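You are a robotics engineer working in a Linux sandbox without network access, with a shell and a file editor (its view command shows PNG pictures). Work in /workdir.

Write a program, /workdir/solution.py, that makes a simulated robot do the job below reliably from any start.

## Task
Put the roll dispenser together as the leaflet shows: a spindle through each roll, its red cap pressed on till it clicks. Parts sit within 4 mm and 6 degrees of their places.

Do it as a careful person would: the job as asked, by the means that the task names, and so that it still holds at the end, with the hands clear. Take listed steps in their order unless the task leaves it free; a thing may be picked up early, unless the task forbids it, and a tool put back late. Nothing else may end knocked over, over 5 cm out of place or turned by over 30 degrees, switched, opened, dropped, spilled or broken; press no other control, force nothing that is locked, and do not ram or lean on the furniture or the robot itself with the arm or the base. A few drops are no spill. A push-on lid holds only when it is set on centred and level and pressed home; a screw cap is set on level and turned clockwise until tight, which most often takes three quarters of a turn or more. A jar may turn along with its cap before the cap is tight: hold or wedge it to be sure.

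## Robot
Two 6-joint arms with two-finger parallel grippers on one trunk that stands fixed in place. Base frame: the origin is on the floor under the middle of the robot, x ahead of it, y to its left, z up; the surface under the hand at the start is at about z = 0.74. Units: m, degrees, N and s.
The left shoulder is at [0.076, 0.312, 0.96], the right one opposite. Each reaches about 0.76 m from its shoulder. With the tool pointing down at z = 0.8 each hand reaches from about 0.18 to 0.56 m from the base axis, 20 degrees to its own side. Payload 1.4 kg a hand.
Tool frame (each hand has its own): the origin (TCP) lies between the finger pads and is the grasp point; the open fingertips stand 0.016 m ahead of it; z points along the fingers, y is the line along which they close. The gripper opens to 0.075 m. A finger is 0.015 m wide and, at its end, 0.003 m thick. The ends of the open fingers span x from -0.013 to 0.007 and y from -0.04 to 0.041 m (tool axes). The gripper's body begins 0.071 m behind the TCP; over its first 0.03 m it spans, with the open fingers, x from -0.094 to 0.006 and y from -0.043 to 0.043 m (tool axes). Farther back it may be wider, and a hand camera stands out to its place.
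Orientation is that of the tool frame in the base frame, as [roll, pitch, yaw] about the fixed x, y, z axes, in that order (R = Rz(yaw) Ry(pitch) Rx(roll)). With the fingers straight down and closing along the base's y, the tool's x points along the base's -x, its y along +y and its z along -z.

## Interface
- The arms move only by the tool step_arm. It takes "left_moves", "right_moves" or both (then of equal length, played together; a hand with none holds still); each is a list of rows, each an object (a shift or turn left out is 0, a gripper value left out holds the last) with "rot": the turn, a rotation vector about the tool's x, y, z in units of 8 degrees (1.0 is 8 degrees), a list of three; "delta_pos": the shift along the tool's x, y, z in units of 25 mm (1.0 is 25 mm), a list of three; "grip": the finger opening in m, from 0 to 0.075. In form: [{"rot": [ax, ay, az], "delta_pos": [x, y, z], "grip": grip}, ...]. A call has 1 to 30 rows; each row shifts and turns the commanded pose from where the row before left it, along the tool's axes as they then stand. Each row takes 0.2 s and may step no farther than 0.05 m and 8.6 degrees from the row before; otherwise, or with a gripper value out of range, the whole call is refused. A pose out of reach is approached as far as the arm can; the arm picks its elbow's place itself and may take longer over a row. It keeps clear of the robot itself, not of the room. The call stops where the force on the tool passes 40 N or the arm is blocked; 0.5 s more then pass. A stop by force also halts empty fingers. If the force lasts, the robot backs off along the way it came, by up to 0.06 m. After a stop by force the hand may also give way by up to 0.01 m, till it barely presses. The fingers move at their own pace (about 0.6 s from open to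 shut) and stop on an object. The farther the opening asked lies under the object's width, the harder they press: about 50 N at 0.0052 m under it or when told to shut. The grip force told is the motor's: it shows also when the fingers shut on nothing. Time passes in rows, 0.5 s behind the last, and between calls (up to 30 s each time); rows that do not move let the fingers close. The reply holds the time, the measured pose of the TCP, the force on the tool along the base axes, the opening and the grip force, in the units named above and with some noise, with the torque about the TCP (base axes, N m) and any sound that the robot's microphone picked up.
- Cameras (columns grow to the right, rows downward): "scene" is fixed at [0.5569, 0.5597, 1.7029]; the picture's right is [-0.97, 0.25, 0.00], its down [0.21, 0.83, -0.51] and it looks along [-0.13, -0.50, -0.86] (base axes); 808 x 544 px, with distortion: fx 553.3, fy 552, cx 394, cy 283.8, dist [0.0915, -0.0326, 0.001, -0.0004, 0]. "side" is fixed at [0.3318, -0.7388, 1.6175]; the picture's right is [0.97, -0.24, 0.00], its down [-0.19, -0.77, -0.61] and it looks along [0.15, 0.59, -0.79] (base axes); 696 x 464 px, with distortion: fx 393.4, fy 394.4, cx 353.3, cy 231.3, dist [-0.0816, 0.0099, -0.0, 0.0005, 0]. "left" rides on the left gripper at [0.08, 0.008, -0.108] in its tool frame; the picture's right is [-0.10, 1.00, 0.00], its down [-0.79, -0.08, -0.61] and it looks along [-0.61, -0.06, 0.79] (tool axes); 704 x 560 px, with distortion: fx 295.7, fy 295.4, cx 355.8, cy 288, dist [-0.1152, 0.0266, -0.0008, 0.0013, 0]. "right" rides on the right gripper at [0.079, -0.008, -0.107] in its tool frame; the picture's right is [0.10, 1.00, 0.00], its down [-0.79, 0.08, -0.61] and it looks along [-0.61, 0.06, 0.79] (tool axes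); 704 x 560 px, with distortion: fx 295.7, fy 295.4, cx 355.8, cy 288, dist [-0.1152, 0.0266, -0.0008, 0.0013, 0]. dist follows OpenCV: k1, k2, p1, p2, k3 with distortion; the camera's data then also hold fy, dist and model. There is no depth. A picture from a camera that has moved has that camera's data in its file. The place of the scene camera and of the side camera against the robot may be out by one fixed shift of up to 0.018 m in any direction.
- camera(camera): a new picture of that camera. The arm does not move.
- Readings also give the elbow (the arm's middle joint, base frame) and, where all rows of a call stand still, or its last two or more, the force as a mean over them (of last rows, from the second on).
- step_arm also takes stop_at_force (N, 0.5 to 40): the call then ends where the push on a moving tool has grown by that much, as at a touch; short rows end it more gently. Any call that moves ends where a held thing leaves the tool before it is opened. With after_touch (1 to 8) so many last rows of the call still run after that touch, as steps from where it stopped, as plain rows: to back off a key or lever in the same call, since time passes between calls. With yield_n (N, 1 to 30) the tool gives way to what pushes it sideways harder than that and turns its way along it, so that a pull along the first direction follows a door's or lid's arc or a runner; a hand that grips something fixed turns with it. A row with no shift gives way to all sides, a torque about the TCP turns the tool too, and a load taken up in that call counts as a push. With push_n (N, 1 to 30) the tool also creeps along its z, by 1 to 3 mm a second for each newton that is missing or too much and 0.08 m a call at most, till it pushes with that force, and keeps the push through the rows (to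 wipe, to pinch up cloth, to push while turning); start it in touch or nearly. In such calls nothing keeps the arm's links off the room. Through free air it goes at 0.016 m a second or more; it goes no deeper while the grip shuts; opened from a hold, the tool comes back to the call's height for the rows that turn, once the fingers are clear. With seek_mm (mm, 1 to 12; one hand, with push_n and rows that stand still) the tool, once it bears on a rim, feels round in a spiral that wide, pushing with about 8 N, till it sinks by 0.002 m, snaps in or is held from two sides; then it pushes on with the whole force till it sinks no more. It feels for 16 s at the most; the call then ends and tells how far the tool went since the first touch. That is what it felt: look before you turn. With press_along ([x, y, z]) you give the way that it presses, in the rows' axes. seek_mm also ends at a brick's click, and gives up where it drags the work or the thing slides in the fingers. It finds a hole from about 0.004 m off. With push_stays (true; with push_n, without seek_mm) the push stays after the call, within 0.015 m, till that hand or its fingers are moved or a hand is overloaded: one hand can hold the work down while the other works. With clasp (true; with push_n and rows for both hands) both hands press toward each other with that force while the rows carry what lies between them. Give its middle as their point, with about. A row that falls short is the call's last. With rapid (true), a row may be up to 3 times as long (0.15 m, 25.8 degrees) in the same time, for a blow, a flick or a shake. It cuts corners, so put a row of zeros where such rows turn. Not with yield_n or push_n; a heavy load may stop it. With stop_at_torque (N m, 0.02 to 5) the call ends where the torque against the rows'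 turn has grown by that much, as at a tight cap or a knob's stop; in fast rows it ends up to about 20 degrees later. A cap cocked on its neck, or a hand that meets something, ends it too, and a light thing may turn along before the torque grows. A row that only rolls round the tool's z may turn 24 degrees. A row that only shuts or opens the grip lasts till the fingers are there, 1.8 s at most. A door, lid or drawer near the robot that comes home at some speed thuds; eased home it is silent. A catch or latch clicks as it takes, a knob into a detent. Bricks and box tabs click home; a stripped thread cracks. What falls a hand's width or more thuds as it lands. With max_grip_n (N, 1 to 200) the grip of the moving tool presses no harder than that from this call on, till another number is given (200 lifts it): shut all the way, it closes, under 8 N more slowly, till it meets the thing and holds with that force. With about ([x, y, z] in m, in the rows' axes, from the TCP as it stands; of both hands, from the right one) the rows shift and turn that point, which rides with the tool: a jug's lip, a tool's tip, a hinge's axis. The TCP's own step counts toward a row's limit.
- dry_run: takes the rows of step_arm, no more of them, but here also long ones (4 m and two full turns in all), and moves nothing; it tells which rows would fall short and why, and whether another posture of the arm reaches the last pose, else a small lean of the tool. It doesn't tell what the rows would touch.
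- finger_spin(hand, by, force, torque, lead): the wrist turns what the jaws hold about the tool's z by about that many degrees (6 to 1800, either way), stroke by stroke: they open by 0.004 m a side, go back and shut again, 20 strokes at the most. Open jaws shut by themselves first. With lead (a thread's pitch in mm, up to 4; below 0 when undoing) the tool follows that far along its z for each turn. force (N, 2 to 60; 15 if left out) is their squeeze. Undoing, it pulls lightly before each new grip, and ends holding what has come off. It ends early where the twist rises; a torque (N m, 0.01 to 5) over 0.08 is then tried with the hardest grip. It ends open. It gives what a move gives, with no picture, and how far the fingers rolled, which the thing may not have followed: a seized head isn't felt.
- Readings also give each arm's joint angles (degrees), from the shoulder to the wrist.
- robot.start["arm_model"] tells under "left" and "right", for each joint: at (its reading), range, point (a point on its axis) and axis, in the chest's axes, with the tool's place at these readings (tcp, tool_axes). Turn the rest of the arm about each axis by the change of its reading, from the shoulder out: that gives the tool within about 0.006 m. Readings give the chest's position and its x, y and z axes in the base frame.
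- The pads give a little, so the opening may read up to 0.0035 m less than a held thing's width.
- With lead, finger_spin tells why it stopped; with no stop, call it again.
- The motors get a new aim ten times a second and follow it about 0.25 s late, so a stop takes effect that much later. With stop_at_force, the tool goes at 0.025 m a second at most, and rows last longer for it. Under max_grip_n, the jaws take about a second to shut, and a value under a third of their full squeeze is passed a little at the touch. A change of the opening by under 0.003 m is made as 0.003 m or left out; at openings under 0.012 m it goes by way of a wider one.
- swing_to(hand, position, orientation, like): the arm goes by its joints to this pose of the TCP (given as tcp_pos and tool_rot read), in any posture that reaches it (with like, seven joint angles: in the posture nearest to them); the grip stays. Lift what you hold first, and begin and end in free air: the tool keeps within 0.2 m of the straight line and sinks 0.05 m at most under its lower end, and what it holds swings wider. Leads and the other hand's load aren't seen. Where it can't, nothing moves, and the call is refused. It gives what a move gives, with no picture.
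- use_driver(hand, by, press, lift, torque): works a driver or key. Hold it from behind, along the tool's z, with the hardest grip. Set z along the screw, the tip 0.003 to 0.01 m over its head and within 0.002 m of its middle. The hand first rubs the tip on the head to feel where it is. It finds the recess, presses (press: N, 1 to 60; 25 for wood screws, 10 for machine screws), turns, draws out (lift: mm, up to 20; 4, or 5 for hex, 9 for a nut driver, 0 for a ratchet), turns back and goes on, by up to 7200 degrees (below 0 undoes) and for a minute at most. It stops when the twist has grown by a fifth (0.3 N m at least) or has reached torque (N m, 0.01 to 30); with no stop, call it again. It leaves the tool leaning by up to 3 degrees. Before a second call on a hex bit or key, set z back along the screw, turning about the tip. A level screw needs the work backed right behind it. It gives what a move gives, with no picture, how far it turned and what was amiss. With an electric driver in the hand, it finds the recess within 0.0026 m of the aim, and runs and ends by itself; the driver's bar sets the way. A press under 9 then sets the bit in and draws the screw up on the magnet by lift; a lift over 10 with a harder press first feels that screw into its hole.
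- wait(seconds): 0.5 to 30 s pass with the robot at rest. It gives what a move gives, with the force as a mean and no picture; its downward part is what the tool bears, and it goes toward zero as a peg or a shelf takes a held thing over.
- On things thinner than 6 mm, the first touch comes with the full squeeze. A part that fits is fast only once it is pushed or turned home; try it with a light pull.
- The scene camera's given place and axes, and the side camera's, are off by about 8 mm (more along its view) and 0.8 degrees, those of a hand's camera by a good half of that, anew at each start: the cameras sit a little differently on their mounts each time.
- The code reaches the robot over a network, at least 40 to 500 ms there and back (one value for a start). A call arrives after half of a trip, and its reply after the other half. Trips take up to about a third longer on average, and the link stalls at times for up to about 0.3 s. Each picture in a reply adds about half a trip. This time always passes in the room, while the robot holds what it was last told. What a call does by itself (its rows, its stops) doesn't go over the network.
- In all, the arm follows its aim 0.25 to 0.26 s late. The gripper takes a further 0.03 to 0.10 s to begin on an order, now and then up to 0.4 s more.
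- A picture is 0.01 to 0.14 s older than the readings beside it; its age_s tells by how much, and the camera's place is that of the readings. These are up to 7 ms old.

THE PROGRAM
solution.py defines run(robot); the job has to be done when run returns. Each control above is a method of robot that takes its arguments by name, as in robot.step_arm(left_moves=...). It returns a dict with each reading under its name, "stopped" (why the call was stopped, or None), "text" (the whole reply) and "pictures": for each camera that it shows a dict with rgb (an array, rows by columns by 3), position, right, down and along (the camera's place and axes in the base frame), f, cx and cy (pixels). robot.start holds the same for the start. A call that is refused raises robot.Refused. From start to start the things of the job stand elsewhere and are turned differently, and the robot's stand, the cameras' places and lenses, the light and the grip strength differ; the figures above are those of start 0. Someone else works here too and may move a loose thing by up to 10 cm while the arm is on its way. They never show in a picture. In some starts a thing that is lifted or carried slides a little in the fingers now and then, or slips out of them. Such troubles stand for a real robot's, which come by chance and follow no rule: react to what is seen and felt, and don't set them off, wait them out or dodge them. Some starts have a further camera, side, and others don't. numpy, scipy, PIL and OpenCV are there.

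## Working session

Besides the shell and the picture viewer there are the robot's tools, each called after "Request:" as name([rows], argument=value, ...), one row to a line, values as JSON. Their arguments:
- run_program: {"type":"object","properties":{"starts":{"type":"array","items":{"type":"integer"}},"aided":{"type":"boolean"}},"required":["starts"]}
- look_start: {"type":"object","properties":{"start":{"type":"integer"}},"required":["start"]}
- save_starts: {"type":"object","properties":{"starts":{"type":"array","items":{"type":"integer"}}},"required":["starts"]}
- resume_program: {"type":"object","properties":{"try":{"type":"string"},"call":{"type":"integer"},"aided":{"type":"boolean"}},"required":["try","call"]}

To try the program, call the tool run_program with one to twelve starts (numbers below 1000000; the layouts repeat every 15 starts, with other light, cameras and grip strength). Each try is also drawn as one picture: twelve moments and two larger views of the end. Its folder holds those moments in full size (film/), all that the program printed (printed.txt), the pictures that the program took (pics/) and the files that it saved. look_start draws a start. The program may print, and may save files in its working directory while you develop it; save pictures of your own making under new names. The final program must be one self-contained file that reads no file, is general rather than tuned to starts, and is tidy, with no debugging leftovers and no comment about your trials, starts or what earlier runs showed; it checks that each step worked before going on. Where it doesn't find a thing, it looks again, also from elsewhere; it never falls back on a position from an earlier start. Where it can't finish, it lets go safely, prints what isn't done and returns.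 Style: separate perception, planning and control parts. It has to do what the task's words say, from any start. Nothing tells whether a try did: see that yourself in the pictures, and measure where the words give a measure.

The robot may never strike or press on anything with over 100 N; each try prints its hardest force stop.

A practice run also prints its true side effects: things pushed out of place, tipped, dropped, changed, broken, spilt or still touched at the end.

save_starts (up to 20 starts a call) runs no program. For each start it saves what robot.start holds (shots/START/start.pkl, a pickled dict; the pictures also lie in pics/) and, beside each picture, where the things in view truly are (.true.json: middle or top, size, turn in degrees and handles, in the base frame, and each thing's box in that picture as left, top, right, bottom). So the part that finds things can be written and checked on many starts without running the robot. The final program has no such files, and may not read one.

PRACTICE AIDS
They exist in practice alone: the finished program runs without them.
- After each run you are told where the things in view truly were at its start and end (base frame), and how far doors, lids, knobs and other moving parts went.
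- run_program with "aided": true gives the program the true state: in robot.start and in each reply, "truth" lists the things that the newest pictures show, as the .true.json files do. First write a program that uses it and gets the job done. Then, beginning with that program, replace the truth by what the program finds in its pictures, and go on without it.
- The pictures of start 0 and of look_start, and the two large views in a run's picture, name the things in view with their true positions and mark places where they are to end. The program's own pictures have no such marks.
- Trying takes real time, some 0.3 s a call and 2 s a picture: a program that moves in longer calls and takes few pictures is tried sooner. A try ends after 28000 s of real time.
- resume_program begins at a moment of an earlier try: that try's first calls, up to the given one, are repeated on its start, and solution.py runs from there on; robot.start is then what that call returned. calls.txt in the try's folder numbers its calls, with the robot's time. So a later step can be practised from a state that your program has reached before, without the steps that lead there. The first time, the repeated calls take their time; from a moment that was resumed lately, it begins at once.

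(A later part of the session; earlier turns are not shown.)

```bash
cd /workdir; cat src/e_view.py src/f_eyes.py
```

```text
# ======================================================================================
# Perception: fitting a shape to a picture
# ======================================================================================
Sighting = namedtuple('Sighting', 'pose weights rest count matched coloured evidence share')


class View:
    """One picture: its lens, maps of how well each pixel suits each colour, and where the robot hides it."""

    def __init__(self, picture, table_tone=None):
        self.focus = np.array([picture['f'], picture.get('fy', picture['f'])])
        self.centre = np.array([picture['cx'], picture['cy']])
        self.distortion = np.r_[picture.get('dist', []), np.zeros(5)][:5]
        rgb = cv2.GaussianBlur(picture['rgb'].astype(np.float32), (0, 0), 0.7)
        self.size = np.array(rgb.shape[1::-1])
        self.contrast = rgb - 0.6 * rgb.mean(2, keepdims=True)
        red, green, blue = np.log(cv2.GaussianBlur(rgb, (0, 0), 0.7) + 4).transpose(2, 0, 1)
        tones = np.dstack([red - blue, red + blue - 2 * green, (red + green + blue) / 3])
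        self.table_tone = self.find_table(tones, table_tone)
        warm, pink, light = (tones - self.table_tone.astype(np.float32)).transpose(2, 0, 1)
        plain = ramp(warm, 0.05, 0.16) * ramp(warm, 0.75, 0.5) * ramp(np.abs(pink), 0.45, 0.25)
        self.colours = np.array([
            plain * ramp(light, -0.3, 0.1),
            plain * ramp(light, -0.9, -0.5),
            ramp(light, -0.35, -0.7) * ramp(np.abs(pink), 0.5, 0.3) * ramp(warm, 0.9, 0.6) * ramp(warm, 0, 0.1),
            ramp(pink, 0.25, 0.55) * ramp(warm, 0.4, 0.7),
            ramp(pink, -0.5, -0.9) * ramp(warm + pink, 0.1, -0.3),
            ramp(warm, 0.5, 0.75) * ramp(pink, 0.35, 0.15) * ramp(warm + pink, 0.2, 0.45),
            ramp(warm, 0.16, 0.08) * ramp(np.abs(pink), 0.16, 0.08) * ramp(light, -0.8, -0.5)])
        self.open = np.pad(np.ones(self.size[::-1] - 8, np.uint8), 4)

    @staticmethod
    def find_table(tones, guess):
        """The table is the bluest large surface."""
        tones = tones[::4, ::4].reshape(-1, 3)
        tones = tones[tones[:, 2] > 3.7]
        tone = np.median(tones[tones[:, 0] <= np.percentile(tones[:, 0], 12)], 0) if guess is None else guess
        for _ in range(3):
            near = norm(tones[:, :2] - tone[:2], axis=1) < 0.07
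            if near.mean() > 0.04:
                tone = np.median(tones[near], 0)
        return tone

    def project(self, points):
        """Pixels of points in the camera's frame; far outside the picture for what the lens can't see."""
        flat = points[..., :2] / np.maximum(points[..., 2:], 1e-3)
        x, y = flat[..., :1], flat[..., 1:]
        k1, k2, p1, p2, k3 = self.distortion
        r2 = np.minimum(x * x + y * y, 3.0)
        bent = flat * (1 + r2 * (k1 + r2 * (k2 + r2 * k3)) + 2 * (p1 * y + p2 * x)) + r2 * (p2, p1)
        return bent * self.focus + self.centre

    def cover(self, points, margin=3):
        """Marks the convex hull of the points as hidden."""
        points = points[points[:, 2] > 0.02]
        if len(points) > 2:
            hull = cv2.convexHull(np.clip(self.project(points), -3000, 3000).astype(np.int32))
            cv2.fillConvexPoly(self.open, hull, 0)
            cv2.polylines(self.open, [hull], True, 0, 2 * margin + 1)

    def index(self, pixels):
        pixels = np.clip(pixels + 0.5, 0, self.size - 1).astype(np.int32)
        return pixels[..., 1], pixels[..., 0]

    def shows(self, pixels):
        return self.open[self.index(pixels)] > 0

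    def suits(self, pixels, colour):
        return self.colours[(colour, *self.index(pixels))]

    def sample(self, pixels):
        pixels = pixels.astype(np.float32)
        return cv2.remap(self.contrast, pixels, None, cv2.INTER_LINEAR, borderMode=cv2.BORDER_REPLICATE)


class Fitter:
    """Finds the pose, in the camera's frame, that lays a shape's edges on those of a picture."""

    def __init__(self, view, shape, others=()):
        self.view, self.shape, self.others = view, shape, others
        self.random, self.whole = np.random.default_rng(0), 1

    def visible(self, T):
        """The edges that neither point at the camera nor lie behind other things."""
        eye = inverse(T)[:3, 3]
        edges = self.shape.outline(eye)
        keep = norm(np.cross(edges.tangent, unit(edges.point - eye)), axis=1) > 0.3
        self.whole = keep.sum()
        for shape, other in self.others:
            back = inverse(other)
            keep[keep] = ~shape.hides(apply(back @ T, edges.point[keep]), back[:3, 3], 0.0)
        return subset(edges, keep & (apply(T, edges.point)[:, 2] > 0.03))

    def laid(self, edges, T):
        """Pixels, outward normals, the pixels' change with a twist, and pixels to a metre."""
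        points = apply(T, edges.point)
        pixels = self.view.project(points)
        lens = (self.view.project(points[:, None] + 1e-5 * np.eye(3)) - pixels[:, None]).transpose(0, 2, 1) / 1e-5
        along = unit(np.einsum('nij,nj->ni', lens, edges.tangent @ T[:3, :3].T))
        normals = along[:, ::-1] * (-1, 1)
        facing = np.einsum('ni,nij,nj->n', normals, lens, edges.outward @ T[:3, :3].T)
        J = np.concatenate([lens, np.cross((points - T[:3, 3])[:, None], lens)], 2)
        return pixels, normals * np.where(facing < 0, -1, 1)[:, None], J, self.view.focus[0] / points[:, 2]

    def scatter(self, T, cov):
        """Tries many poses drawn from the prior, in ever narrower rounds, by the colours along the outline."""
        view, edges = self.view, self.visible(T)
        edges = subset(edges, (np.abs(view.project(apply(T, edges.point)) - view.centre) < view.size * 0.6).all(1))
        rim = edges.outward.any(1)
        edges = subset(edges, np.argsort(self.random.random(len(rim)) * np.where(rim, 1, 3))[:180])
        if len(edges.point) < 8:
            return T
        rim = edges.outward.any(1)
        values, vectors = np.linalg.eigh(cov)
        root = vectors * np.sqrt(np.maximum(values, 0))
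        centre, width = np.zeros(6), 1.3
        for _ in range(6):
            pixels, normals, J, scale = self.laid(edges, nudged(T, root @ centre))
            blur = width * np.percentile(norm(np.einsum('ni,nik->nk', normals, J @ root), axis=1), 80)
            if blur < 0.9:
                break
            draws = self.random.normal(size=(1500 if blur > 6 else 500, 6)) * width
            tried = pixels + (draws @ (J @ root).reshape(-1, 6).T).reshape(len(draws), -1, 2)
            step = normals * np.clip(np.minimum(blur / 2, 4 * MM * scale), 2, 8)[:, None]
            gain = rim * (view.suits(tried - step, edges.colour) - view.suits(tried + step, edges.colour))
            if blur < 8:
                jump = np.abs(view.sample(tried + 1.2 * normals) - view.sample(tried - 1.2 * normals)).sum(2)
                gain = gain + 0.6 * jump / (jump + 15)
            score = (gain * view.shows(tried)).mean(1) - 0.002 * ((centre + draws) ** 2).sum(1)
            best = np.argsort(-score)[:8]
            best = best[norm((tried[best] - tried[best[0]]).mean(1), axis=1) < blur / 2]
            centre, width = centre + draws[best].mean(0), width * 0.42
        return nudged(T, root @ centre)

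    def find_edges(self, edges, pixels, normals, reach):
        """How far along each normal the likeliest edge lies, and how clear it is."""
        offsets = np.arange(-reach - 1, reach + 1.01, 0.5)
        line = pixels[:, None] + normals[:, None] * offsets[:, None]
        aside = (normals[:, ::-1] * (1, -1))[:, None]
        profile = sum(self.view.sample(line + k * aside) for k in (-1, 0, 1)) / 3
        slope = norm(profile[:, 2:] - profile[:, :-2], axis=2)
        middle, line, offsets = slope[:, 1:-1], line[:, 2:-2], offsets[2:-2]
        colour, step = edges.colour[:, None], 2 * normals[:, None]
        sides = self.view.suits(line - step, colour) - self.view.suits(line + step, colour)
        score = middle / (middle + 4) * (1 + 0.7 * sides * edges.outward.any(1)[:, None])
        score *= np.exp(-(offsets / reach) ** 2) * ((middle >= slope[:, 2:]) & (middle > slope[:, :-2]) & (middle > 1.8))
        rows, best = np.arange(len(pixels)), score.argmax(1)
        a, b, c = (slope[rows, best + k] for k in range(3))
        return offsets[best] + 0.25 * (a - c) / np.minimum(a - 2 * b + c, -1e-6), (score.max(1) > 0) * np.minimum(b / 6, 1)

    def fit(self, expected, cov, floor=spread(0.25, 0.1)):
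        """The sighting nearest to the expected pose, or None where too little of the shape is in view."""
        cov = cov + spread(0.3, 0.15)
        T, stiffness = self.scatter(expected, cov), np.linalg.inv(cov)
        for turn_number, reach in enumerate((4, 3, 2, 2)):
            if turn_number % 2 == 0:
                edges = self.visible(T)
                edges = subset(edges, self.view.shows(self.view.project(apply(T, edges.point))))
                if len(edges.point) < 10:
                    return None
            pixels, normals, J, scale = self.laid(edges, T)
            J = np.einsum('ni,nik->nk', normals, J)
            offsets, clear = self.find_edges(edges, pixels, normals, reach)
            noise = 0.5 * np.sqrt(max(1.0, clear.sum() / 50))
            step, strayed = np.zeros(6), twist_between(expected, T)
            for _ in range(5):
                weight = clear / (1 + ((offsets - J @ step) / (0.35 * reach)) ** 2) ** 2 / noise ** 2
                step = np.linalg.solve(J.T * weight @ J + stiffness, J.T * weight @ offsets - stiffness @ strayed)
            T = nudged(T, step)
        misses, rim = offsets - J @ step, edges.outward.any(1)
        swell = rim * np.hypot(0.3, 0.25 * MM * scale)
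        packed = np.linalg.qr(np.c_[J, swell, misses] * np.sqrt(weight)[:, None], mode='r')[:6]
        A, bias, rest = packed[:, :6], packed[:, 6], packed[:, 7]
        whiten = np.linalg.inv(np.linalg.cholesky(np.eye(6) + np.outer(bias, bias) + A @ floor @ A.T))
        hits = (clear > 0) & (np.abs(misses) < 1.1)
        inside = self.view.suits(pixels - 2.5 * normals, edges.colour)[rim]
        return Sighting(T, whiten @ A, whiten @ rest, len(hits), hits.mean(), inside.mean() if rim.any() else 0.0,
                        (clear * hits).sum() - 0.6 * (~hits).sum(), len(hits) / self.whole)


# ======================================================================================
# Perception: finding and following the things
# ======================================================================================
def stances(name):
    """The ways a thing can lie on the table, as its pose over the origin, the usual one first."""
    if name in SPINDLES:
        return [pose((0, 0, TABLE + 0.021)), pose((0, 0, TABLE + 0.010), turn(EY * -1.8 * DEG))]
    height = 0.022 if name in ROLLS else 0.0137 if name in CAPS else 0.011 if name == 'bar' else 0.0
    return [pose((0, 0, TABLE + height))]


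def lying(shift, yaw):
    """Covariance of a thing on the table whose place (mm) and turn (degrees) are uncertain."""
    return spread((shift, shift, 0.4), (0.15, 0.15, yaw))


class Sweep:
    """Searches the whole table, as one picture shows it, for a shape's colours."""
    STEP = 0.004
    XS, YS = np.arange(0.0, 1.05, STEP), np.arange(-1.1, 1.1, STEP)
    GRID = np.stack(np.meshgrid(XS, YS, [0.0], indexing='ij'), -1).reshape(-1, 3)
    SPOTS = np.flatnonzero((GRID[:, 0] > 0.14) & (GRID[:, 0] < 0.86) & (np.abs(GRID[:, 1]) < 0.95))

    def __init__(self, view, camera):
        self.view, self.to_camera, self.pixels = view, inverse(camera), {}

    def layer(self, height, colour):
        """A plan of the colour at this height: 0.5 where it shows, -0.5 where not, 0 where hidden."""
        height = round(height / 0.006) * 0.006
        if height not in self.pixels:
            self.pixels[height] = self.view.index(self.view.project(apply(self.to_camera, self.GRID + EZ * height)))
        return ((self.view.colours[colour] - 0.5) * self.view.open)[self.pixels[height]]

    def offsets(self, points, yaw):
        cells = np.round(points @ turn(EZ * yaw).T / self.STEP).astype(int)
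        return cells[:, 0] * len(self.YS) + cells[:, 1]

    @staticmethod
    def mean(layer, spots, offsets):
        return layer.take(spots + offsets[:, None], mode='clip').mean(0)

    def candidates(self, shape, stance, period, count=6):
        patches = [(apply(stance, points), colour) for points, colour in shape.patches]
        layers = [self.layer(points[:, 2].mean(), colour) for points, colour in patches]
        corners = apply(stance, np.vstack(shape.corners))
        low, high, main = corners.min(0) - 0.007, corners.max(0) + 0.007, patches[0][1]
        shares = lattice(*[np.linspace(0, 1, 7)] * 2, [0])
        ring = low + shares[(shares[:, :2] % 1 == 0).any(1)] * (high - low)
        around = np.minimum(self.layer(TABLE, main), self.layer(min(high[2] - 0.007, TABLE + 0.05), main))
        size = (high - low)[:2]
        stride = 2 if size.min() > 0.05 else 1
        spots = self.SPOTS[(self.SPOTS % len(self.YS) % stride == 0) & (self.SPOTS // len(self.YS) % stride == 0)]
        found = []
        for yaw in np.arange(0, period, np.clip(0.6 * size.min() / size.max(), 4 * DEG, 10 * DEG)):
            offsets = [self.offsets(points, yaw) for points, _ in patches]
            left = spots
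            for pair in offsets[0][[[1, -2], [2, -1]]]:
                left = left[self.mean(layers[0], left, pair) > 0.1]
            inside = np.mean([self.mean(layer, left, o) for layer, o in zip(layers, offsets)], 0)
            score = inside - self.mean(around, left, self.offsets(ring, yaw))
            found += [(score[k], left[k], yaw) for k in np.argsort(-score)[:30] if score[k] > 0.5]
        chosen = []
        for score, spot, yaw in sorted(found, reverse=True):
            if len(chosen) < count and all(norm(self.GRID[spot] - p) > max(0.025, 0.4 * size.min()) for p, _ in chosen):
                chosen.append((self.GRID[spot], yaw))
        return [flat_pose(*p, yaw) @ stance for p, yaw in chosen]


class Eyes:
    """Brings each new picture into the belief."""

    def __init__(self, belief):
        self.belief = belief
        self.given_mount, self.table_tone, self.calibrated = {}, {}, set()

    def see(self, name, picture, tool=None):
        """Follows the known things, searches for the others, and returns those that it saw."""
        belief, camera = self.belief, f'camera {name}'
        axes = np.c_[picture['right'], picture['down'], picture['along']]
        given = pose(picture['position'], Rotation.from_matrix(axes).as_matrix())
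        if name not in HANDS:
            if not belief.knows(camera):
                belief.put(camera, None, given, spread(10, 0.8))
        elif name in self.given_mount:
            belief.set_reading(name, given @ inverse(self.given_mount[name]))
        else:
            self.given_mount[name] = inverse(tool) @ given
            belief.put(camera, name, self.given_mount[name], spread(4.5, 0.4))
        view = View(picture, self.table_tone.get(name))
        self.table_tone[name] = view.table_tone
        if name in HANDS and name not in self.calibrated and not belief.children(name):
            self.calibrate(name, view)
        self.cover_robot(view, camera)
        seen = set()
        for may_have_moved in (False, True):
            for thing in belief.known():
                if thing not in seen and belief.knows(thing) and self.follow(thing, view, camera, may_have_moved):
                    seen.add(thing)
        sweep = Sweep(view, belief.pose(camera))
        for thing in THINGS:
            if thing not in belief.parent and self.search(thing, sweep, camera):
                seen.add(thing)
        return seen

    def calibrate(self, hand, view):
        belief, camera = self.belief, f'camera {hand}'
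        sighting = Fitter(view, FingerEdges(belief.opening[hand])).fit(*belief.expected(hand, camera), spread(0.3, 0.3))
        if sighting and sighting.matched > 0.7:
            belief.learn(hand, camera, sighting)
            self.calibrated.add(hand)

    def cover_robot(self, view, camera):
        belief = self.belief
        to_camera = inverse(belief.pose(camera))
        for hand in HANDS:
            own = camera == f'camera {hand}'
            for corners in belief.gripper(hand).corners[:-1 if own else None]:
                points = np.vstack([corners, (corners[:, None] + corners).reshape(-1, 3) / 2])
                view.cover(apply(to_camera @ belief.pose(hand), points))
            if not own:
                centres, radii = belief.balls(hand)
                balls = apply(to_camera, centres[:, None] + radii[:, None, None] * unit(lattice(*[(-1, 0, 1)] * 3)))
                for pair in zip(balls, balls[1:]):
                    view.cover(np.vstack(pair))

    def fitter(self, thing, view, camera):
        belief = self.belief
        to_camera = inverse(belief.pose(camera))
        others = [(belief.shapes[name], to_camera @ belief.pose(name)) for name in belief.known() if name != thing]
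        return Fitter(view, belief.shapes[thing], others)

    def follow(self, thing, view, camera, may_have_moved):
        belief = self.belief
        expected, cov = belief.expected(thing, camera)
        shape = belief.shapes[thing]
        probes = view.project(apply(expected, np.vstack([points for points, _ in shape.patches])))
        if not view.shows(probes).any() and belief.parent[thing] not in HANDS:
            return False
        play = np.zeros((6, 6))
        if may_have_moved:
            play = lying(8, 5) if belief.parent[thing] is None else spread(2.5, 1.5)
            axes = twist_turn((inverse(belief.pose(camera)) @ belief.pose(belief.parent[thing]))[:3, :3])
            cov = cov + axes @ play @ axes.T
        fitter = self.fitter(thing, view, camera)
        sighting = fitter.fit(expected, cov, self.floor(thing))
        self.note(thing, camera, may_have_moved, sighting)
        if not self.believable(sighting, strict=may_have_moved or np.sqrt(np.trace(cov[:3, :3])) > 0.01):
            if may_have_moved and self.is_gone(thing, fitter, *belief.expected(thing, camera)):
                belief.forget(thing)
            return False
        belief.loosen(thing, play)
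        if belief.surprise(thing, camera, sighting) > 22:
            belief.loosen(thing, -play)
            return False
        belief.learn(thing, camera, sighting)
        return True

    def note(self, *args):
        pass

    @staticmethod
    def believable(sighting, strict):
        if sighting is None or sighting.coloured < (0.35 if sighting.matched > 0.8 else 0.55):
            return False
        if strict:
            return sighting.matched > 0.64 and sighting.count >= 30 and sighting.share > 0.4
        return sighting.matched > 0.5 and sighting.count >= 20

    @staticmethod
    def floor(thing):
        """The least error of a sighting; the leaflet's sheet is only roughly known."""
        return spread(6, 1.5) if thing == 'leaflet' else spread(0.25, 0.1)

    def is_gone(self, thing, fitter, expected, cov):
        """Whether its place lies in plain view and doesn't show its colour."""
        view = fitter.view
        if np.sqrt(np.trace(cov[:3, :3])) > 0.02 or self.belief.parent[thing] is not None:
            return False
        points, colour = fitter.shape.patches[0]
        points = apply(expected, points)
        plain = view.shows(view.project(points))
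        for shape, other in fitter.others:
            plain &= ~shape.hides(apply(inverse(other), points), inverse(other)[:3, 3], 3 * MM)
        return plain.mean() > 0.4 and view.suits(view.project(points[plain]), colour).mean() < 0.6

    def search(self, thing, sweep, camera):
        belief, view, shape = self.belief, sweep.view, self.belief.shapes[thing]
        fitter, found = self.fitter(thing, view, camera), []
        period = 2 * np.pi if thing in (*SPINDLES, 'leaflet') else np.pi
        quarters = 4 if thing in ('frame', *CAPS) else 1
        for place in (T for stance in stances(thing) for T in sweep.candidates(shape, stance, period)):
            for quarter in range(0 if self.is_taken(thing, place) else quarters):
                T = nudged(place, np.r_[0, 0, 0, EZ * quarter * np.pi / 2])
                belief.put(thing, None, T, lying(8, 20 if thing in CAPS else 5))
                sighting = fitter.fit(*self.around(thing, camera), self.floor(thing))
                self.note(thing, camera, 'search', sighting)
                if self.believable(sighting, True) and not self.is_taken(thing, belief.pose(camera) @ sighting.pose):
                    found.append((sighting, T))
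            if found:
                break
        belief.forget(thing)
        if found:
            sighting, T = max(found, key=lambda entry: entry[0].evidence)
            seen = belief.pose(camera) @ sighting.pose
            belief.put(thing, None, nudged(T, twist_between(T, seen) * (1, 1, 0, 0, 0, 1)), lying(60, 30))
            belief.learn(thing, camera, sighting)
        return bool(found)

    def around(self, thing, camera):
        """The pose to fit a candidate from: its place in the picture is known, its tilt and distance less so."""
        belief = self.belief
        expected, cov = belief.expected(thing, camera)
        ray = unit(expected[:3, 3])
        across = np.c_[np.eye(3) - np.outer(ray, ray), np.zeros((3, 3))]
        cov = cov - cov @ across.T @ np.linalg.solve(across @ cov @ across.T + np.eye(3) * 0.008 ** 2, across @ cov)
        return expected, cov

    def is_taken(self, thing, T):
        belief, shape = self.belief, self.belief.shapes[thing]
        points = apply(T, shape.patches[0][0])
        return any((belief.shapes[name].distance(apply(inverse(belief.pose(name)), points)) < 0.006).mean() > 0.4
                   for name in belief.known() if name not in ('rest', thing))
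```

```bash
cd /workdir; cat src/g_plan.py src/h_work.py
```

```text
# ======================================================================================
# Planning: clearance and ways through the air
# ======================================================================================
FAR = 0.03


@functools.lru_cache(maxsize=None)
def hand_skin():
    """Points on the shut hand, the way that each goes as it opens, and the margin that each keeps."""
    shape = gripper_shape(20)
    fine, coarse = shape.skin(5 * MM), shape.skin(16 * MM)
    points = np.vstack([fine[fine[:, 2] > -0.025], coarse[coarse[:, 2] <= -0.025]])
    points = np.vstack([points[shape.distance(points) > -1 * MM], WRIST_IN_TOOL])
    way = np.outer(np.sign(points[:, 1]) * (points[:, 2] > -0.06), EY / 2)
    return points - 0.02 * way, way, np.r_[0.007 * ramp(-points[:-1, 2], 0.0, 0.07), 0.055]


@functools.lru_cache(maxsize=None)
def thing_skin(shape):
    return shape.skin(0.016 if min(shape.high - shape.low) > 0.05 else 0.01)


class Space:
    """The table, the known things and the other arm, as obstacles for one hand."""

    def __init__(self, belief, hand, skip=(), other_arm=True):
        self.belief, self.hand = belief, hand
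        solids = [(belief.shapes[name], belief.pose(name), 0.015 if name == 'leaflet' else 0.0)
                  for name in belief.known() if name not in skip and belief.parent[name] != hand]
        solids.append((mount_shape(), np.eye(4), 0.0))
        self.balls = belief.balls(OTHER[hand]) if other_arm else None
        if other_arm:
            solids.append((belief.gripper(OTHER[hand]), belief.pose(OTHER[hand]), 0.008))
        self.solids = [(shape, inverse(T), margin) for shape, T, margin in solids]
        boxes = np.reshape([apply(T, lattice(*zip(s.low - margin, s.high + margin))) for s, T, margin in solids], (-1, 8, 3))
        self.lows, self.highs = boxes.min(1), boxes.max(1)

    def gaps(self, poses, points, margins=0.0, table=1.0, far=FAR):
        """For each pose, how far its points stay from everything (far at most); table scales the height."""
        poses = np.reshape(poses, (-1, 4, 4))
        world = poses[:, :3, :3] @ points.T + poses[:, :3, 3:]
        margins = np.broadcast_to(margins, len(points))
        gaps = np.minimum((world[:, 2] - TABLE - margins).min(1) * table, far)
        low, high = world - margins - far, world + margins + far
        overlap = (low.min((0, 2)) < self.highs) & (high.max((0, 2)) > self.lows)
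        for k in np.flatnonzero(overlap.all(1)):
            shape, back, margin = self.solids[k]
            near = ((low < self.highs[k, :, None]) & (high > self.lows[k, :, None])).all(1) & (gaps[:, None] > 0)
            which, point = np.nonzero(near)
            if len(which):
                np.minimum.at(gaps, which, shape.distance(apply(back, world[which, :, point])) - margins[point] - margin)
        if self.balls:
            centres, radii = self.balls
            for k in np.flatnonzero(norm(np.clip(centres, low.min((0, 2)), high.max((0, 2))) - centres, axis=1) < radii):
                gaps = np.minimum(gaps, (norm(world - centres[k, :, None], axis=1) - margins).min(1) - radii[k] - 0.01)
        return gaps

    def hand_gaps(self, tools, opening, table=1.0, far=FAR):
        points, way, margins = hand_skin()
        return self.gaps(tools, points + opening * way, margins, table, far)

    def moving_gaps(self, joints, opening):
        """The same at these joint angles, for the hand, what it holds, and its arm against the other one."""
        belief, load = self.belief, self.belief.load(self.hand)
        tools = np.array([belief.tool_at(self.hand, q) for q in joints])
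        gaps = self.hand_gaps(tools, opening)
        if load:
            gaps = np.minimum(gaps, self.gaps(tools @ belief.local[load], thing_skin(belief.shapes[load])))
        others = np.vstack([self.balls[0], apply(belief.pose(OTHER[self.hand]), [(-0.044, 0, -0.08), (0.06, 0, -0.11)])])
        arms = np.array([belief.balls(self.hand, q)[0] for q in joints])
        return np.minimum(gaps, norm(arms[:, :, None] - others, axis=3).min((1, 2)) - 0.1)


def joint_line(a, b, step=4 * DEG):
    return np.linspace(a, b, int(np.abs((b - a) * (1.3, 1.3, 1, 1, 1, 0.7)).max() / step) + 2)[1:]


def plan_way(belief, hand, goal, opening):
    """Joint angles to go through toward the goal, over the things; None if there is no clear way."""
    space, start = Space(belief, hand), belief.joints(hand)

    def raised(q, angle):
        q = q + np.array([0, -1.2, 0.2, 1, 0, 0]) * angle * DEG
        q[3] = min(q[3], JOINT_HIGH[3] - 3 * DEG + belief.local[f'joints {hand}'][3])
        return q
    ends, best = space.moving_gaps([start, goal], opening), (-np.inf, None)
    if ends[1] < min(ends[0], 0):
        return None
    for up, down in sorted(itertools.product((0, 6, 14, 26), repeat=2), key=sum):
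        corners = [start] + [raised(q, angle) for q, angle in ((start, up), (goal, down)) if angle] + [goal]
        way = np.vstack([joint_line(a, b) for a, b in zip(corners, corners[1:])])
        steps = np.arange(len(way))
        needed = np.minimum(np.minimum(ends[0] + 2 * MM * steps, ends[1] + 2 * MM * steps[::-1]) - 3 * MM, 0.025)
        found = space.moving_gaps(way, opening)
        if (found >= needed).all():
            return corners[1:]
        if (found >= np.minimum(needed, 0.008)).all() and (found - needed).min() > best[0]:
            best = (found - needed).min(), corners[1:]
    return best[1]


def plan_view(belief, hands, targets, rays, distances):
    """A hand and a pose of its tool from which its camera sees the targets, the first along one of the rays."""
    rolls = np.array([turn(EZ * roll * DEG) for roll in range(0, 360, 20)])
    aims = np.array([facing(unit((u, v, 1))).T for u, v in ((0, -0.5), (0, -0.25), (0.5, -0.45), (-0.5, -0.45))])
    turns = (np.array([facing(ray) for ray in rays])[:, None, None] @ rolls[:, None] @ aims).reshape(len(rays), -1, 3, 3)
    cameras = np.tile(np.eye(4), (len(distances), *turns.shape[:2], 1, 1))
    cameras[..., :3, :3] = turns
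    cameras[..., :3, 3] = targets[0] - np.multiply.outer(distances, rays)[:, :, None]
    cameras = cameras.reshape(-1, 4, 4)
    points = (targets - cameras[:, None, :3, 3]) @ cameras[:, :3, :3]
    u, v = np.abs(points[..., 0] / points[..., 2]), points[..., 1] / points[..., 2]
    hidden = (points[..., 2] < 0.05) | (u > 1.05) | (v < -0.9) | (v > np.maximum(u - 0.5, -0.2))
    entries = []
    for hand in hands:
        tools = cameras @ inverse(belief.local[f'camera {hand}'])
        q, room = belief.joints_for(hand, tools)
        costs = 6 * hidden.mean(1) + 2 * ramp(room, 12 * DEG, 2 * DEG) + 0.5 * norm(q - belief.joints(hand), axis=1)
        order = [k for k in np.argsort(costs) if room[k] > 2 * DEG][:60]
        if order:
            gaps = Space(belief, hand, other_arm=False).hand_gaps(tools[order], OPEN)
            entries += [(costs[k], hand, tools[k]) for k, gap in zip(order, gaps) if gap > 0.025]
    return min(entries, key=lambda entry: entry[0])[1:] if entries else None


def facing(ray):
    """A rotation that turns z into the ray."""
    side = unit(np.cross(ray, EX if abs(ray[0]) < 0.8 else EY))
    return np.c_[side, np.cross(ray, side), ray]


def downward(azimuths, tilts):
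    """Rays that slant down by these tilts from the vertical, toward these azimuths."""
    return np.array([turn(EZ * azimuth) @ turn(EY * -tilt * DEG) @ -EZ for azimuth in azimuths for tilt in tilts])


# ======================================================================================
# Planning: grasps
# ======================================================================================
def grasp_pose(along, pitch, flip, depth):
    """The tool in the frame of a long thing that it takes from above; the pitch leans it toward +x."""
    R = turn(EY * pitch) @ turn(EZ * np.pi * flip) @ TOOL_DOWN
    return pose(EX * along - R[:, 2] * depth, R)


def backed(tool, distance):
    """The tool drawn back along its fingers."""
    return tool @ pose(EZ * -distance)


HOVER = 0.065
# One end of a transfer: its choices, each a row of poses of the thing (the first is where the fingers
# close or open), what each choice costs, the fingers' opening, and what may be touched.
Station = namedtuple('Station', 'places costs opening skip')
Grasps = namedtuple('Grasps', 'poses costs')
Choice = namedtuple('Choice', 'cost hand grasp picks')


def tools_at(station, grasps):
    """Tool poses by grasp, choice and step; the last two steps lead away along the fingers."""
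    tools = station.places @ np.reshape(grasps, (-1, 1, 1, 4, 4))
    return np.concatenate([tools, backed(tools[:, :, :1], 0.03), backed(tools[:, :, :1], HOVER)], 2)


def reach_costs(belief, hand, tools):
    room = belief.joints_for(hand, tools)[1].min(-1)
    return np.where(room > 2 * DEG, 2 * ramp(room, 10 * DEG, 2 * DEG) ** 2, np.inf)


def cheapest(space, station, tools, costs, limit=np.inf):
    """The cost and number of the station's best choice, with its clearance counted in."""
    best, order = (np.inf, None), np.argsort(costs)
    for batch in np.split(order, range(6, len(order), 6)):
        batch = batch[costs[batch] < min(limit, best[0] - 0.5)]
        if not len(batch):
            break
        gaps = space.hand_gaps(tools[batch, 0], station.opening, 2.5, 0.008)
        for k, gap in sorted(zip(batch, gaps), key=lambda entry: costs[entry[0]] + narrowness(entry[1])):
            if costs[k] + narrowness(gap) < min(limit, best[0]):
                gap = min(gap, space.hand_gaps(tools[k, 1:], station.opening, 2.5, 0.008).min())
                best = min(best, (costs[k] + narrowness(gap), k), key=lambda entry: entry[0])
    return best


def narrowness(gap):
    return 3 * ramp(gap, 6.5 * MM, 1.5 * MM) ** 2 if gap > 1.5 * MM else np.inf


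def choose_grasp(belief, hands, grasps, stations, enough=8):
    """The hand, the grasp and the choice at each station that cost the least together, or None."""
    entries, best = [], Choice(np.inf, None, None, None)
    tools = [tools_at(station, grasps.poses) for station in stations]
    for hand in hands:
        costs = [station.costs + reach_costs(belief, hand, T) for station, T in zip(stations, tools)]
        spaces = [Space(belief, hand, station.skip, other_arm=False) for station in stations]
        bounds = grasps.costs + sum(c.min(1) for c in costs)
        entries += [(bounds[g], g, hand, costs, spaces) for g in np.flatnonzero(np.isfinite(bounds))]
    for total, g, hand, costs, spaces in sorted(entries, key=lambda entry: entry[0])[:80]:
        enough -= best.hand is not None
        if total >= best.cost - 0.1 or enough < 0:
            break
        picks = []
        for station, T, c, space in zip(stations, tools, costs, spaces):
            if total < best.cost:
                total -= c[g].min()
                cost, k = cheapest(space, station, T[g], c[g], best.cost - total)
                total, picks = total + cost, picks + [k]
        if total < best.cost:
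            best = Choice(total, hand, grasps.poses[g], picks)
    return best if best.hand else None


def grasps_of(alongs, pitches, depth, along_unit=30):
    """All grasps at these places (mm) and pitches (degrees); those in the middle and upright cost least."""
    table = lattice(alongs, pitches, (0, 1))
    poses = np.array([grasp_pose(along * MM, pitch * DEG, flip, depth) for along, pitch, flip in table])
    return Grasps(poses, (table[:, 0] / along_unit) ** 2 + (table[:, 1] / 30) ** 2)


def round_station(rows, costs, opening, skip, most_lean, lifts=(0,)):
    """Any of these rows of poses, with the hand leaning sideways by up to so many degrees, if need be a little high."""
    table = lattice(range(len(rows)), np.linspace(-1, 1, 2 * (most_lean // 6) + 1) * most_lean, lifts)
    places = [shifted(np.array(rows[int(k)]) @ spun(EX * lean * DEG), EZ * lift * MM) for k, lean, lift in table]
    costs = np.array(costs)[table[:, 0].astype(int)] + 2 * (table[:, 1] / max(most_lean, 1)) ** 2 + (table[:, 2] / 4) ** 2
    return Station(np.array(places), costs, opening, skip)


def upright_grasp(local):
    """The tool as seen from the round thing in it, rolled about the thing's axis till it stands above."""
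    grasp = inverse(local)
    return spun(EX * -np.arctan2(grasp[1, 2], -grasp[2, 2])) @ grasp
# ======================================================================================
# Planning: how each part is held, and where it goes
# ======================================================================================
HALF_TURN = spun(EZ * np.pi)
SPINDLE_HOME, SPINDLE_START, CAP_HOME, CAP_START = 0.004, 0.258, -0.127, -0.152
BAR_SEAT = pose((0, PEG_ROW, PLATE_TOP + 0.011))
ABOVE = 0.05
Hold = namedtuple('Hold', 'width opening force')
HOLDS = {'frame': Hold(0.008, 0.03, 200), 'bar': Hold(0.02, 0.036, 200),
         **dict.fromkeys(ROLLS, Hold(0.044, 0.058, 20)), **dict.fromkeys(SPINDLES + CAPS, Hold(0.027, 0.044, 200))}


def end_grasps(side, table):
    """Grasps of a knob or cap in which the fingers point toward the frame but stay off its wall."""
    poses = [grasp_pose(side * along * MM, side * pitch * DEG, flip, 0.006) for along, pitch, flip, _ in table]
    return Grasps(np.array(poses), np.array(table)[:, 3])


def wall_grasps():
    """The frame is carried by the tooth of a wall that is nearest to its middle."""
    grasps = grasps_of([0], range(-30, 31, 10), 0.0)
    teeth = [pose((side * 0.109, -0.008, 0.04), turn(EZ * np.pi / 2)) for side in (1, -1)]
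    return Grasps(np.vstack([tooth @ grasps.poses for tooth in teeth]), np.tile(grasps.costs, 2))


KNOB_GRASPS = end_grasps(1, [(125.5, 25, 0, 0), (130, 33, 1, 0.3), (124.5, 16, 0, 0.3), (126.5, 33, 0, 0.3), (128, 40, 1, 0.6)])
CAP_GRASPS = end_grasps(-1, [(2, 33, 1, 0), (6, 33, 0, 0.3), (1.5, 25, 1, 0.3), (2.5, 40, 1, 0.3), (4, 40, 0, 0.6)])
# The hands and grasps that fit a part, and the wider choice of grasps that serves to shift it.
FITTING = {'frame': (HANDS, wall_grasps()), 'bar': (HANDS, grasps_of((-25, 0, 25), range(-27, 28, 9), 0.009)),
           **dict.fromkeys(ROLLS, (HANDS, grasps_of(range(-30, 31, 15), range(-36, 37, 9), 0.008))),
           **dict.fromkeys(SPINDLES, (['right'], KNOB_GRASPS)), **dict.fromkeys(CAPS, (['left'], CAP_GRASPS))}
SHIFTING = {'bar': grasps_of(range(-80, 81, 20), range(-45, 46, 9), 0.009, 40),
            **dict.fromkeys(ROLLS, grasps_of(range(-80, 81, 20), range(-45, 46, 9), 0.008)),
            **dict.fromkeys(SPINDLES, grasps_of([123], range(-36, 37, 9), 0.006, 200)),
            **dict.fromkeys(CAPS, grasps_of([0], range(-45, 46, 9), 0.006))}


def on_axis(cradle, x=0.0, up=0.0):
    """A pose on a cradle's axis, in the frame's own axes."""
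    return pose((x, CRADLES[cradle], AXIS_HEIGHT + up))


def spindle_pose(cradle, x, knob_up, tip_up):
    """The same for a spindle whose two ends ride so much above the axis."""
    slope = (knob_up - tip_up) / (KNOB_FACE + SPINDLE_HALF)
    return on_axis(cradle, x, tip_up + slope * SPINDLE_HALF) @ spun(EY * -slope)


def pick_station(belief, name, most_bar_lean=0):
    """Where a thing lies now; a bar can be taken a little askew, as the jaws then square it."""
    most_lean = 0 if name == 'frame' else most_bar_lean if name == 'bar' else 42
    opening = 0.053 if name in ROLLS and belief.parent[name] == 'frame' else HOLDS[name].opening
    lifts = (0,) if most_lean == 0 else (0, 3, 6, 9) if name in ROLLS else (0, 3, 6) if name == 'bar' else (0, 2, 4)
    return round_station([[levelled(belief.pose(name))]], [0], opening, (), most_lean, lifts)


def seat_station(belief, name, seat):
    """A roll or the bar is lowered onto its seat in the frame, either way round."""
    places = [belief.pose('frame') @ seat @ way_round for way_round in (np.eye(4), HALF_TURN)]
    opening, most_lean = (0.027, 0) if name == 'bar' else (0.053, 42)
    return round_station([[T, shifted(T, EZ * ABOVE)] for T in places], [0, 0], opening, (name,), most_lean)


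LANE_STOPS = (SPINDLE_HOME, 0.012, 0.041, 0.08, 0.14, 0.19, 0.225, SPINDLE_START)


def lane_station(belief, name, cradle):
    """A spindle's poses from home back to where it sets out; its knob rides high where it has to."""
    frame, rows, costs = belief.pose('frame'), [], []
    space = Space(belief, 'right', (name, 'frame', *ROLLS), other_arm=False)
    for rise in (0, 1, 2):
        knob_ups = np.interp(LANE_STOPS, (0.01, 0.04, 0.16), (0.001, 0.002 + 0.002 * rise, 0.002 + 0.007 * rise))
        row = [frame @ spindle_pose(cradle, x, up, 0.003) for x, up in zip(LANE_STOPS, knob_ups)]
        rows.append(row + [shifted(row[-1], EZ * 0.03)])
        costs.append(0.3 * rise + narrowness(space.gaps(row, thing_skin(belief.shapes[name])).min()))
    return round_station(rows, costs, 0.042, (name,), 30)


def cap_station(belief, name, cradle, spindle):
    places = [belief.pose('frame') @ on_axis(cradle, x, up) for x, up in ((CAP_HOME, 0), (CAP_START, 0), (CAP_START, 0.03))]
    return round_station([places], [0], 0.042, (name, spindle), 30)


def plan_hook(belief):
    """A hand, and the two poses between which its shut fingers draw a bar nearer that no grasp can reach."""
    bar = levelled(belief.pose('bar'))
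    bar = bar if bar[:2, 1] @ (bar[:2, 3] - shoulder('left' if bar[1, 3] > 0 else 'right')[:2]) > 0 else bar @ HALF_TURN
    table = lattice((-50, 50), range(18, 43, 4), (-7, -4, -1), range(20, 51, 5), (0, 15, 165, 180, 195, 345))
    poses = [pose(np.array([x, y, z]) * MM) @ pose(R=turn(EX * lean * DEG) @ turn(EZ * spin * DEG) @ TOOL_DOWN)
             @ pose(EZ * -0.016) for x, y, z, lean, spin in table]
    clear = Space(belief, 'right', other_arm=False).hand_gaps(bar @ poses, 0.0, far=0.008) > 2 * MM
    grasps = Grasps(np.array(poses)[clear], (table[:, 1] / 20 + table[:, 2] / 4 + table[:, 3] / 30)[clear])
    row = [bar @ pose(EY * -way) for way in (0, 0.04, 0.075)]
    choice = choose_grasp(belief, HANDS, grasps, [Station(np.array([row]), np.zeros(1), 0.0, ('bar',))])
    return choice and (choice.hand, row[0] @ choice.grasp, row[-1] @ choice.grasp)


# ======================================================================================
# Planning: room to work in
# ======================================================================================
# Areas in the frame's own axes (middle, half size): under the frame, at the spindles' way in,
# along all of their lane, and where the caps are pressed on.
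FOOTPRINT = (0.0, 0.0), (0.113, 0.104)
GATE = (0.143, 0.016), (0.03, 0.088)
LANE = (0.265, 0.016), (0.152, 0.088)
CAP_SIDE = (-0.185, 0.016), (0.075, 0.088)


def outside(areas, sites, points):
    """How far points stay outside the areas of a frame at one site or at many."""
    local = (points[..., :2] - sites[..., None, :2, 3]) @ sites[..., :2, :2]
    return np.min([(np.abs(local - middle) - half).max(-1) for middle, half in areas], 0)


def inside_table(belief, points):
    low, high = belief.table_top
    return np.minimum(points[..., :2] - low, high - points[..., :2]).min(-1)


def ground_plan(belief, names):
    points = np.vstack([apply(belief.pose(name), thing_skin(belief.shapes[name])) for name in names] + [np.zeros((1, 3))])
    points = points[points[:, 2] < TABLE + 0.12]
    return points[np.unique(np.round(points[:, :2] / 0.012), axis=0, return_index=True)[1]]


def lying_about(belief, names):
    return [name for name in names if belief.knows(name) and belief.parent[name] is None]


def fixtures(belief):
    """What stays where it is: the leaflet, the rest and the spindles on it."""
    on_rest = [name for name in lying_about(belief, SPINDLES) if belief.pose(name)[2, 3] > TABLE + 0.016]
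    return lying_about(belief, ('leaflet', 'rest')) + on_rest


def in_the_way(belief, sites, name):
    """Whether a loose thing has to go before the frame is set down at each of the sites and worked on."""
    points = ground_plan(belief, [name])
    blocked = outside([FOOTPRINT], sites, points).min(-1) < 0.03
    return blocked if name in ROLLS else blocked | (outside([LANE, CAP_SIDE], sites, points).min(-1) < 0.015)


def loose_things(belief):
    return [name for name in lying_about(belief, (*ROLLS, *SPINDLES, *CAPS, 'bar')) if name not in fixtures(belief)]


def work_room(belief, sites):
    """For each site of the frame, the least room that the joints have in the work at its two ends."""
    leans = np.array([spun(EX * lean * DEG) for lean in (-20, -10, 0, 10)])
    rooms = []
    for hand, xs, grasps in (('right', (SPINDLE_HOME, SPINDLE_START), KNOB_GRASPS), ('left', (CAP_HOME, CAP_START), CAP_GRASPS)):
        for cradle in (0, 2):
            tools = np.array([on_axis(cradle, x, 0.01) @ leans[:, None] @ grasps.poses[:2] for x in xs])
            room = belief.joints_for(hand, sites[:, None, None, None] @ tools)[1].min(1)
            rooms.append((room - np.array([4, 1.5, 0, 1.5])[:, None] * DEG).max((1, 2)))
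    return np.min(rooms, 0)


def standing_costs(belief, sites):
    """What speaks against setting the frame down at each site: the table's edge, fixtures, and things to shift."""
    corners = sites[:, None, :3, :3] @ lattice((-0.113, 0.113), (-0.104, 0.104), [0])[..., None]
    edge = inside_table(belief, corners[..., 0] + sites[:, None, :3, 3]).min(1)
    gap = outside([FOOTPRINT], sites, ground_plan(belief, fixtures(belief))).min(1)
    costs = 2 * ramp(edge, 0.015, -0.01) ** 2 + 3 * ramp(gap, 0.045, 0.015) ** 2
    return np.where((edge > -0.01) & (gap > 0.015), costs, np.inf)


def site_costs(belief, sites):
    """The same for doing all of the job there."""
    costs = standing_costs(belief, sites)
    possible = np.isfinite(costs)
    sites, fixed = sites[possible], ground_plan(belief, fixtures(belief))
    gate, lane = (outside(areas, sites, fixed).min(1) for areas in ([GATE, CAP_SIDE], [LANE]))
    room = work_room(belief, sites)
    more = 3 * ramp(gate, 0.05, 0.0) ** 2 + ramp(lane, 0.025, 0.0) + 3 * ramp(room, 16 * DEG, 3 * DEG) ** 2
    costs[possible] += np.where((gate > 0) & (room > 3 * DEG), more, np.inf)
    return costs


def best_sites(belief, count=8):
    """Sites at which both hands can do their work, the best first."""
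    sites = np.array([flat_pose(x * MM, y * MM, TABLE, yaw * DEG)
                      for x, y, yaw in lattice(range(320, 531, 15), range(-260, 381, 20), range(-125, -64, 5))])
    costs = site_costs(belief, sites)
    sites, costs = sites[np.isfinite(costs)], costs[np.isfinite(costs)]
    costs += 0.6 * sum(in_the_way(belief, sites, name) for name in loose_things(belief))
    costs += norm(sites[:, :2, 3] - belief.pose('frame')[:2, 3], axis=1)
    return sites[np.argsort(costs)[:count]]


def frame_station(belief, ends, costs):
    """The frame's ways to each of these sites, turning either way, as low as what it passes over allows."""
    start, rows, row_costs = belief.pose('frame'), [], []
    shifted_first = [name for name in loose_things(belief) if in_the_way(belief, ends, name).all()]
    space, skin = Space(belief, 'right', ('frame', *shifted_first), other_arm=False), thing_skin(belief.shapes['frame'])
    for end, cost in zip(ends, costs):
        short = wrap(heading(end) - heading(start))
        for angle in [short] + [short - np.copysign(2 * np.pi, short)] * bool(abs(short) > 120 * DEG):
            way = np.array([nudged(end, np.r_[start[:3, 3] - end[:3, 3], EZ * -angle] * share) for share in np.linspace(0, 1, 10)])
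            for height in (0.028, 0.075):
                if space.gaps(shifted(way, EZ * height), skin).min() > 0.018:
                    rows.append([end, *shifted(way, EZ * height)])
                    row_costs.append(cost + 10 * height + 0.2 * abs(angle))
                    break
    return Station(np.reshape(rows, (-1, 11, 4, 4)), np.array(row_costs), HOLDS['frame'].opening, ('frame', *shifted_first))


def plan_frame_move(belief, end):
    """The hand, the grasp and the frame's way to the site, or None."""
    station = frame_station(belief, end[None], [0])
    choice = len(station.costs) and choose_grasp(belief, *FITTING['frame'], [pick_station(belief, 'frame'), station])
    return (choice, station) if choice else None


def halfway_sites(belief, site):
    """Sites on the way to the given one, for a turn that is too wide for one grasp."""
    start = belief.pose('frame')
    short = wrap(heading(site) - heading(start))
    angles = [short] + [short - np.copysign(2 * np.pi, short)] * bool(abs(short) > 120 * DEG)
    table = lattice(range(-60, 61, 30), range(-120, 121, 40), angles)
    middle = (start[:2, 3] + site[:2, 3]) / 2
    sites = np.array([flat_pose(*(middle + (x * MM, y * MM)), TABLE, heading(start) + angle / 2) for x, y, angle in table])
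    costs = standing_costs(belief, sites) + norm(table[:, :2], axis=1) / 200 + 0.2 * np.abs(table[:, 2])
    costs += 0.6 * sum(in_the_way(belief, sites, name) for name in loose_things(belief))
    return [sites[k] for k in np.argsort(costs)[:12] if np.isfinite(costs[k])]


def spot_station(belief, name, sites, count=24):
    """Free spots on the table, clear of the work at the frame's sites, where a thing is easy to take again."""
    shape = belief.shapes[name]
    yaws = range(0, 360, 30)
    spots = np.array([flat_pose(x * MM, y * MM, 0, yaw * DEG)
                      for x, y, yaw in lattice(range(250, 561, 30), range(-600, 601, 30), yaws)]) @ stance(name)
    axis = spots[:, None, :3, 3] + spots[:, None, :3, 0] * np.linspace(shape.low[0], shape.high[0], 9)[:, None]
    others = ground_plan(belief, [other for other in belief.known() if other != name and belief.parent[other] not in HANDS])
    gaps = [cKDTree(others[:, :2]).query(axis[..., :2])[0], inside_table(belief, axis) - 0.01]
    for site in sites:
        gaps.append(outside([FOOTPRINT], site, axis) - 0.015)
        if name not in ROLLS:
            gaps.append(outside([LANE, CAP_SIDE], site, axis))
    gap = np.min(gaps, (0, 2)) - shape.high[1]
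    spots, gap = spots[gap > 0.024], gap[gap > 0.024]
    hands, grasps = FITTING[name]
    tools = spots[:, None] @ grasps.poses[np.argsort(grasps.costs)[:2]]
    room = np.max([belief.joints_for(hand, tools)[1].max(1) for hand in hands], 0)
    costs = 2 * ramp(gap, 0.06, 0.024) ** 2 + 3 * ramp(room, 16 * DEG, 0) ** 2
    costs += 1.5 * norm(spots[:, :2, 3] - belief.pose(name)[:2, 3], axis=1)
    best = [k for yaw in yaws for k in np.argsort(costs + 9 * (spots[:, :2, 0] @ turn(EZ * yaw * DEG)[:2, 0] < 0.99))[:count // 12 + 1]]
    rows = [[spots[k], shifted(spots[k], EZ * ABOVE)] for k in best]
    return round_station(rows, costs[best], HOLDS[name].opening, (name,), 0 if name == 'bar' else 24)
```

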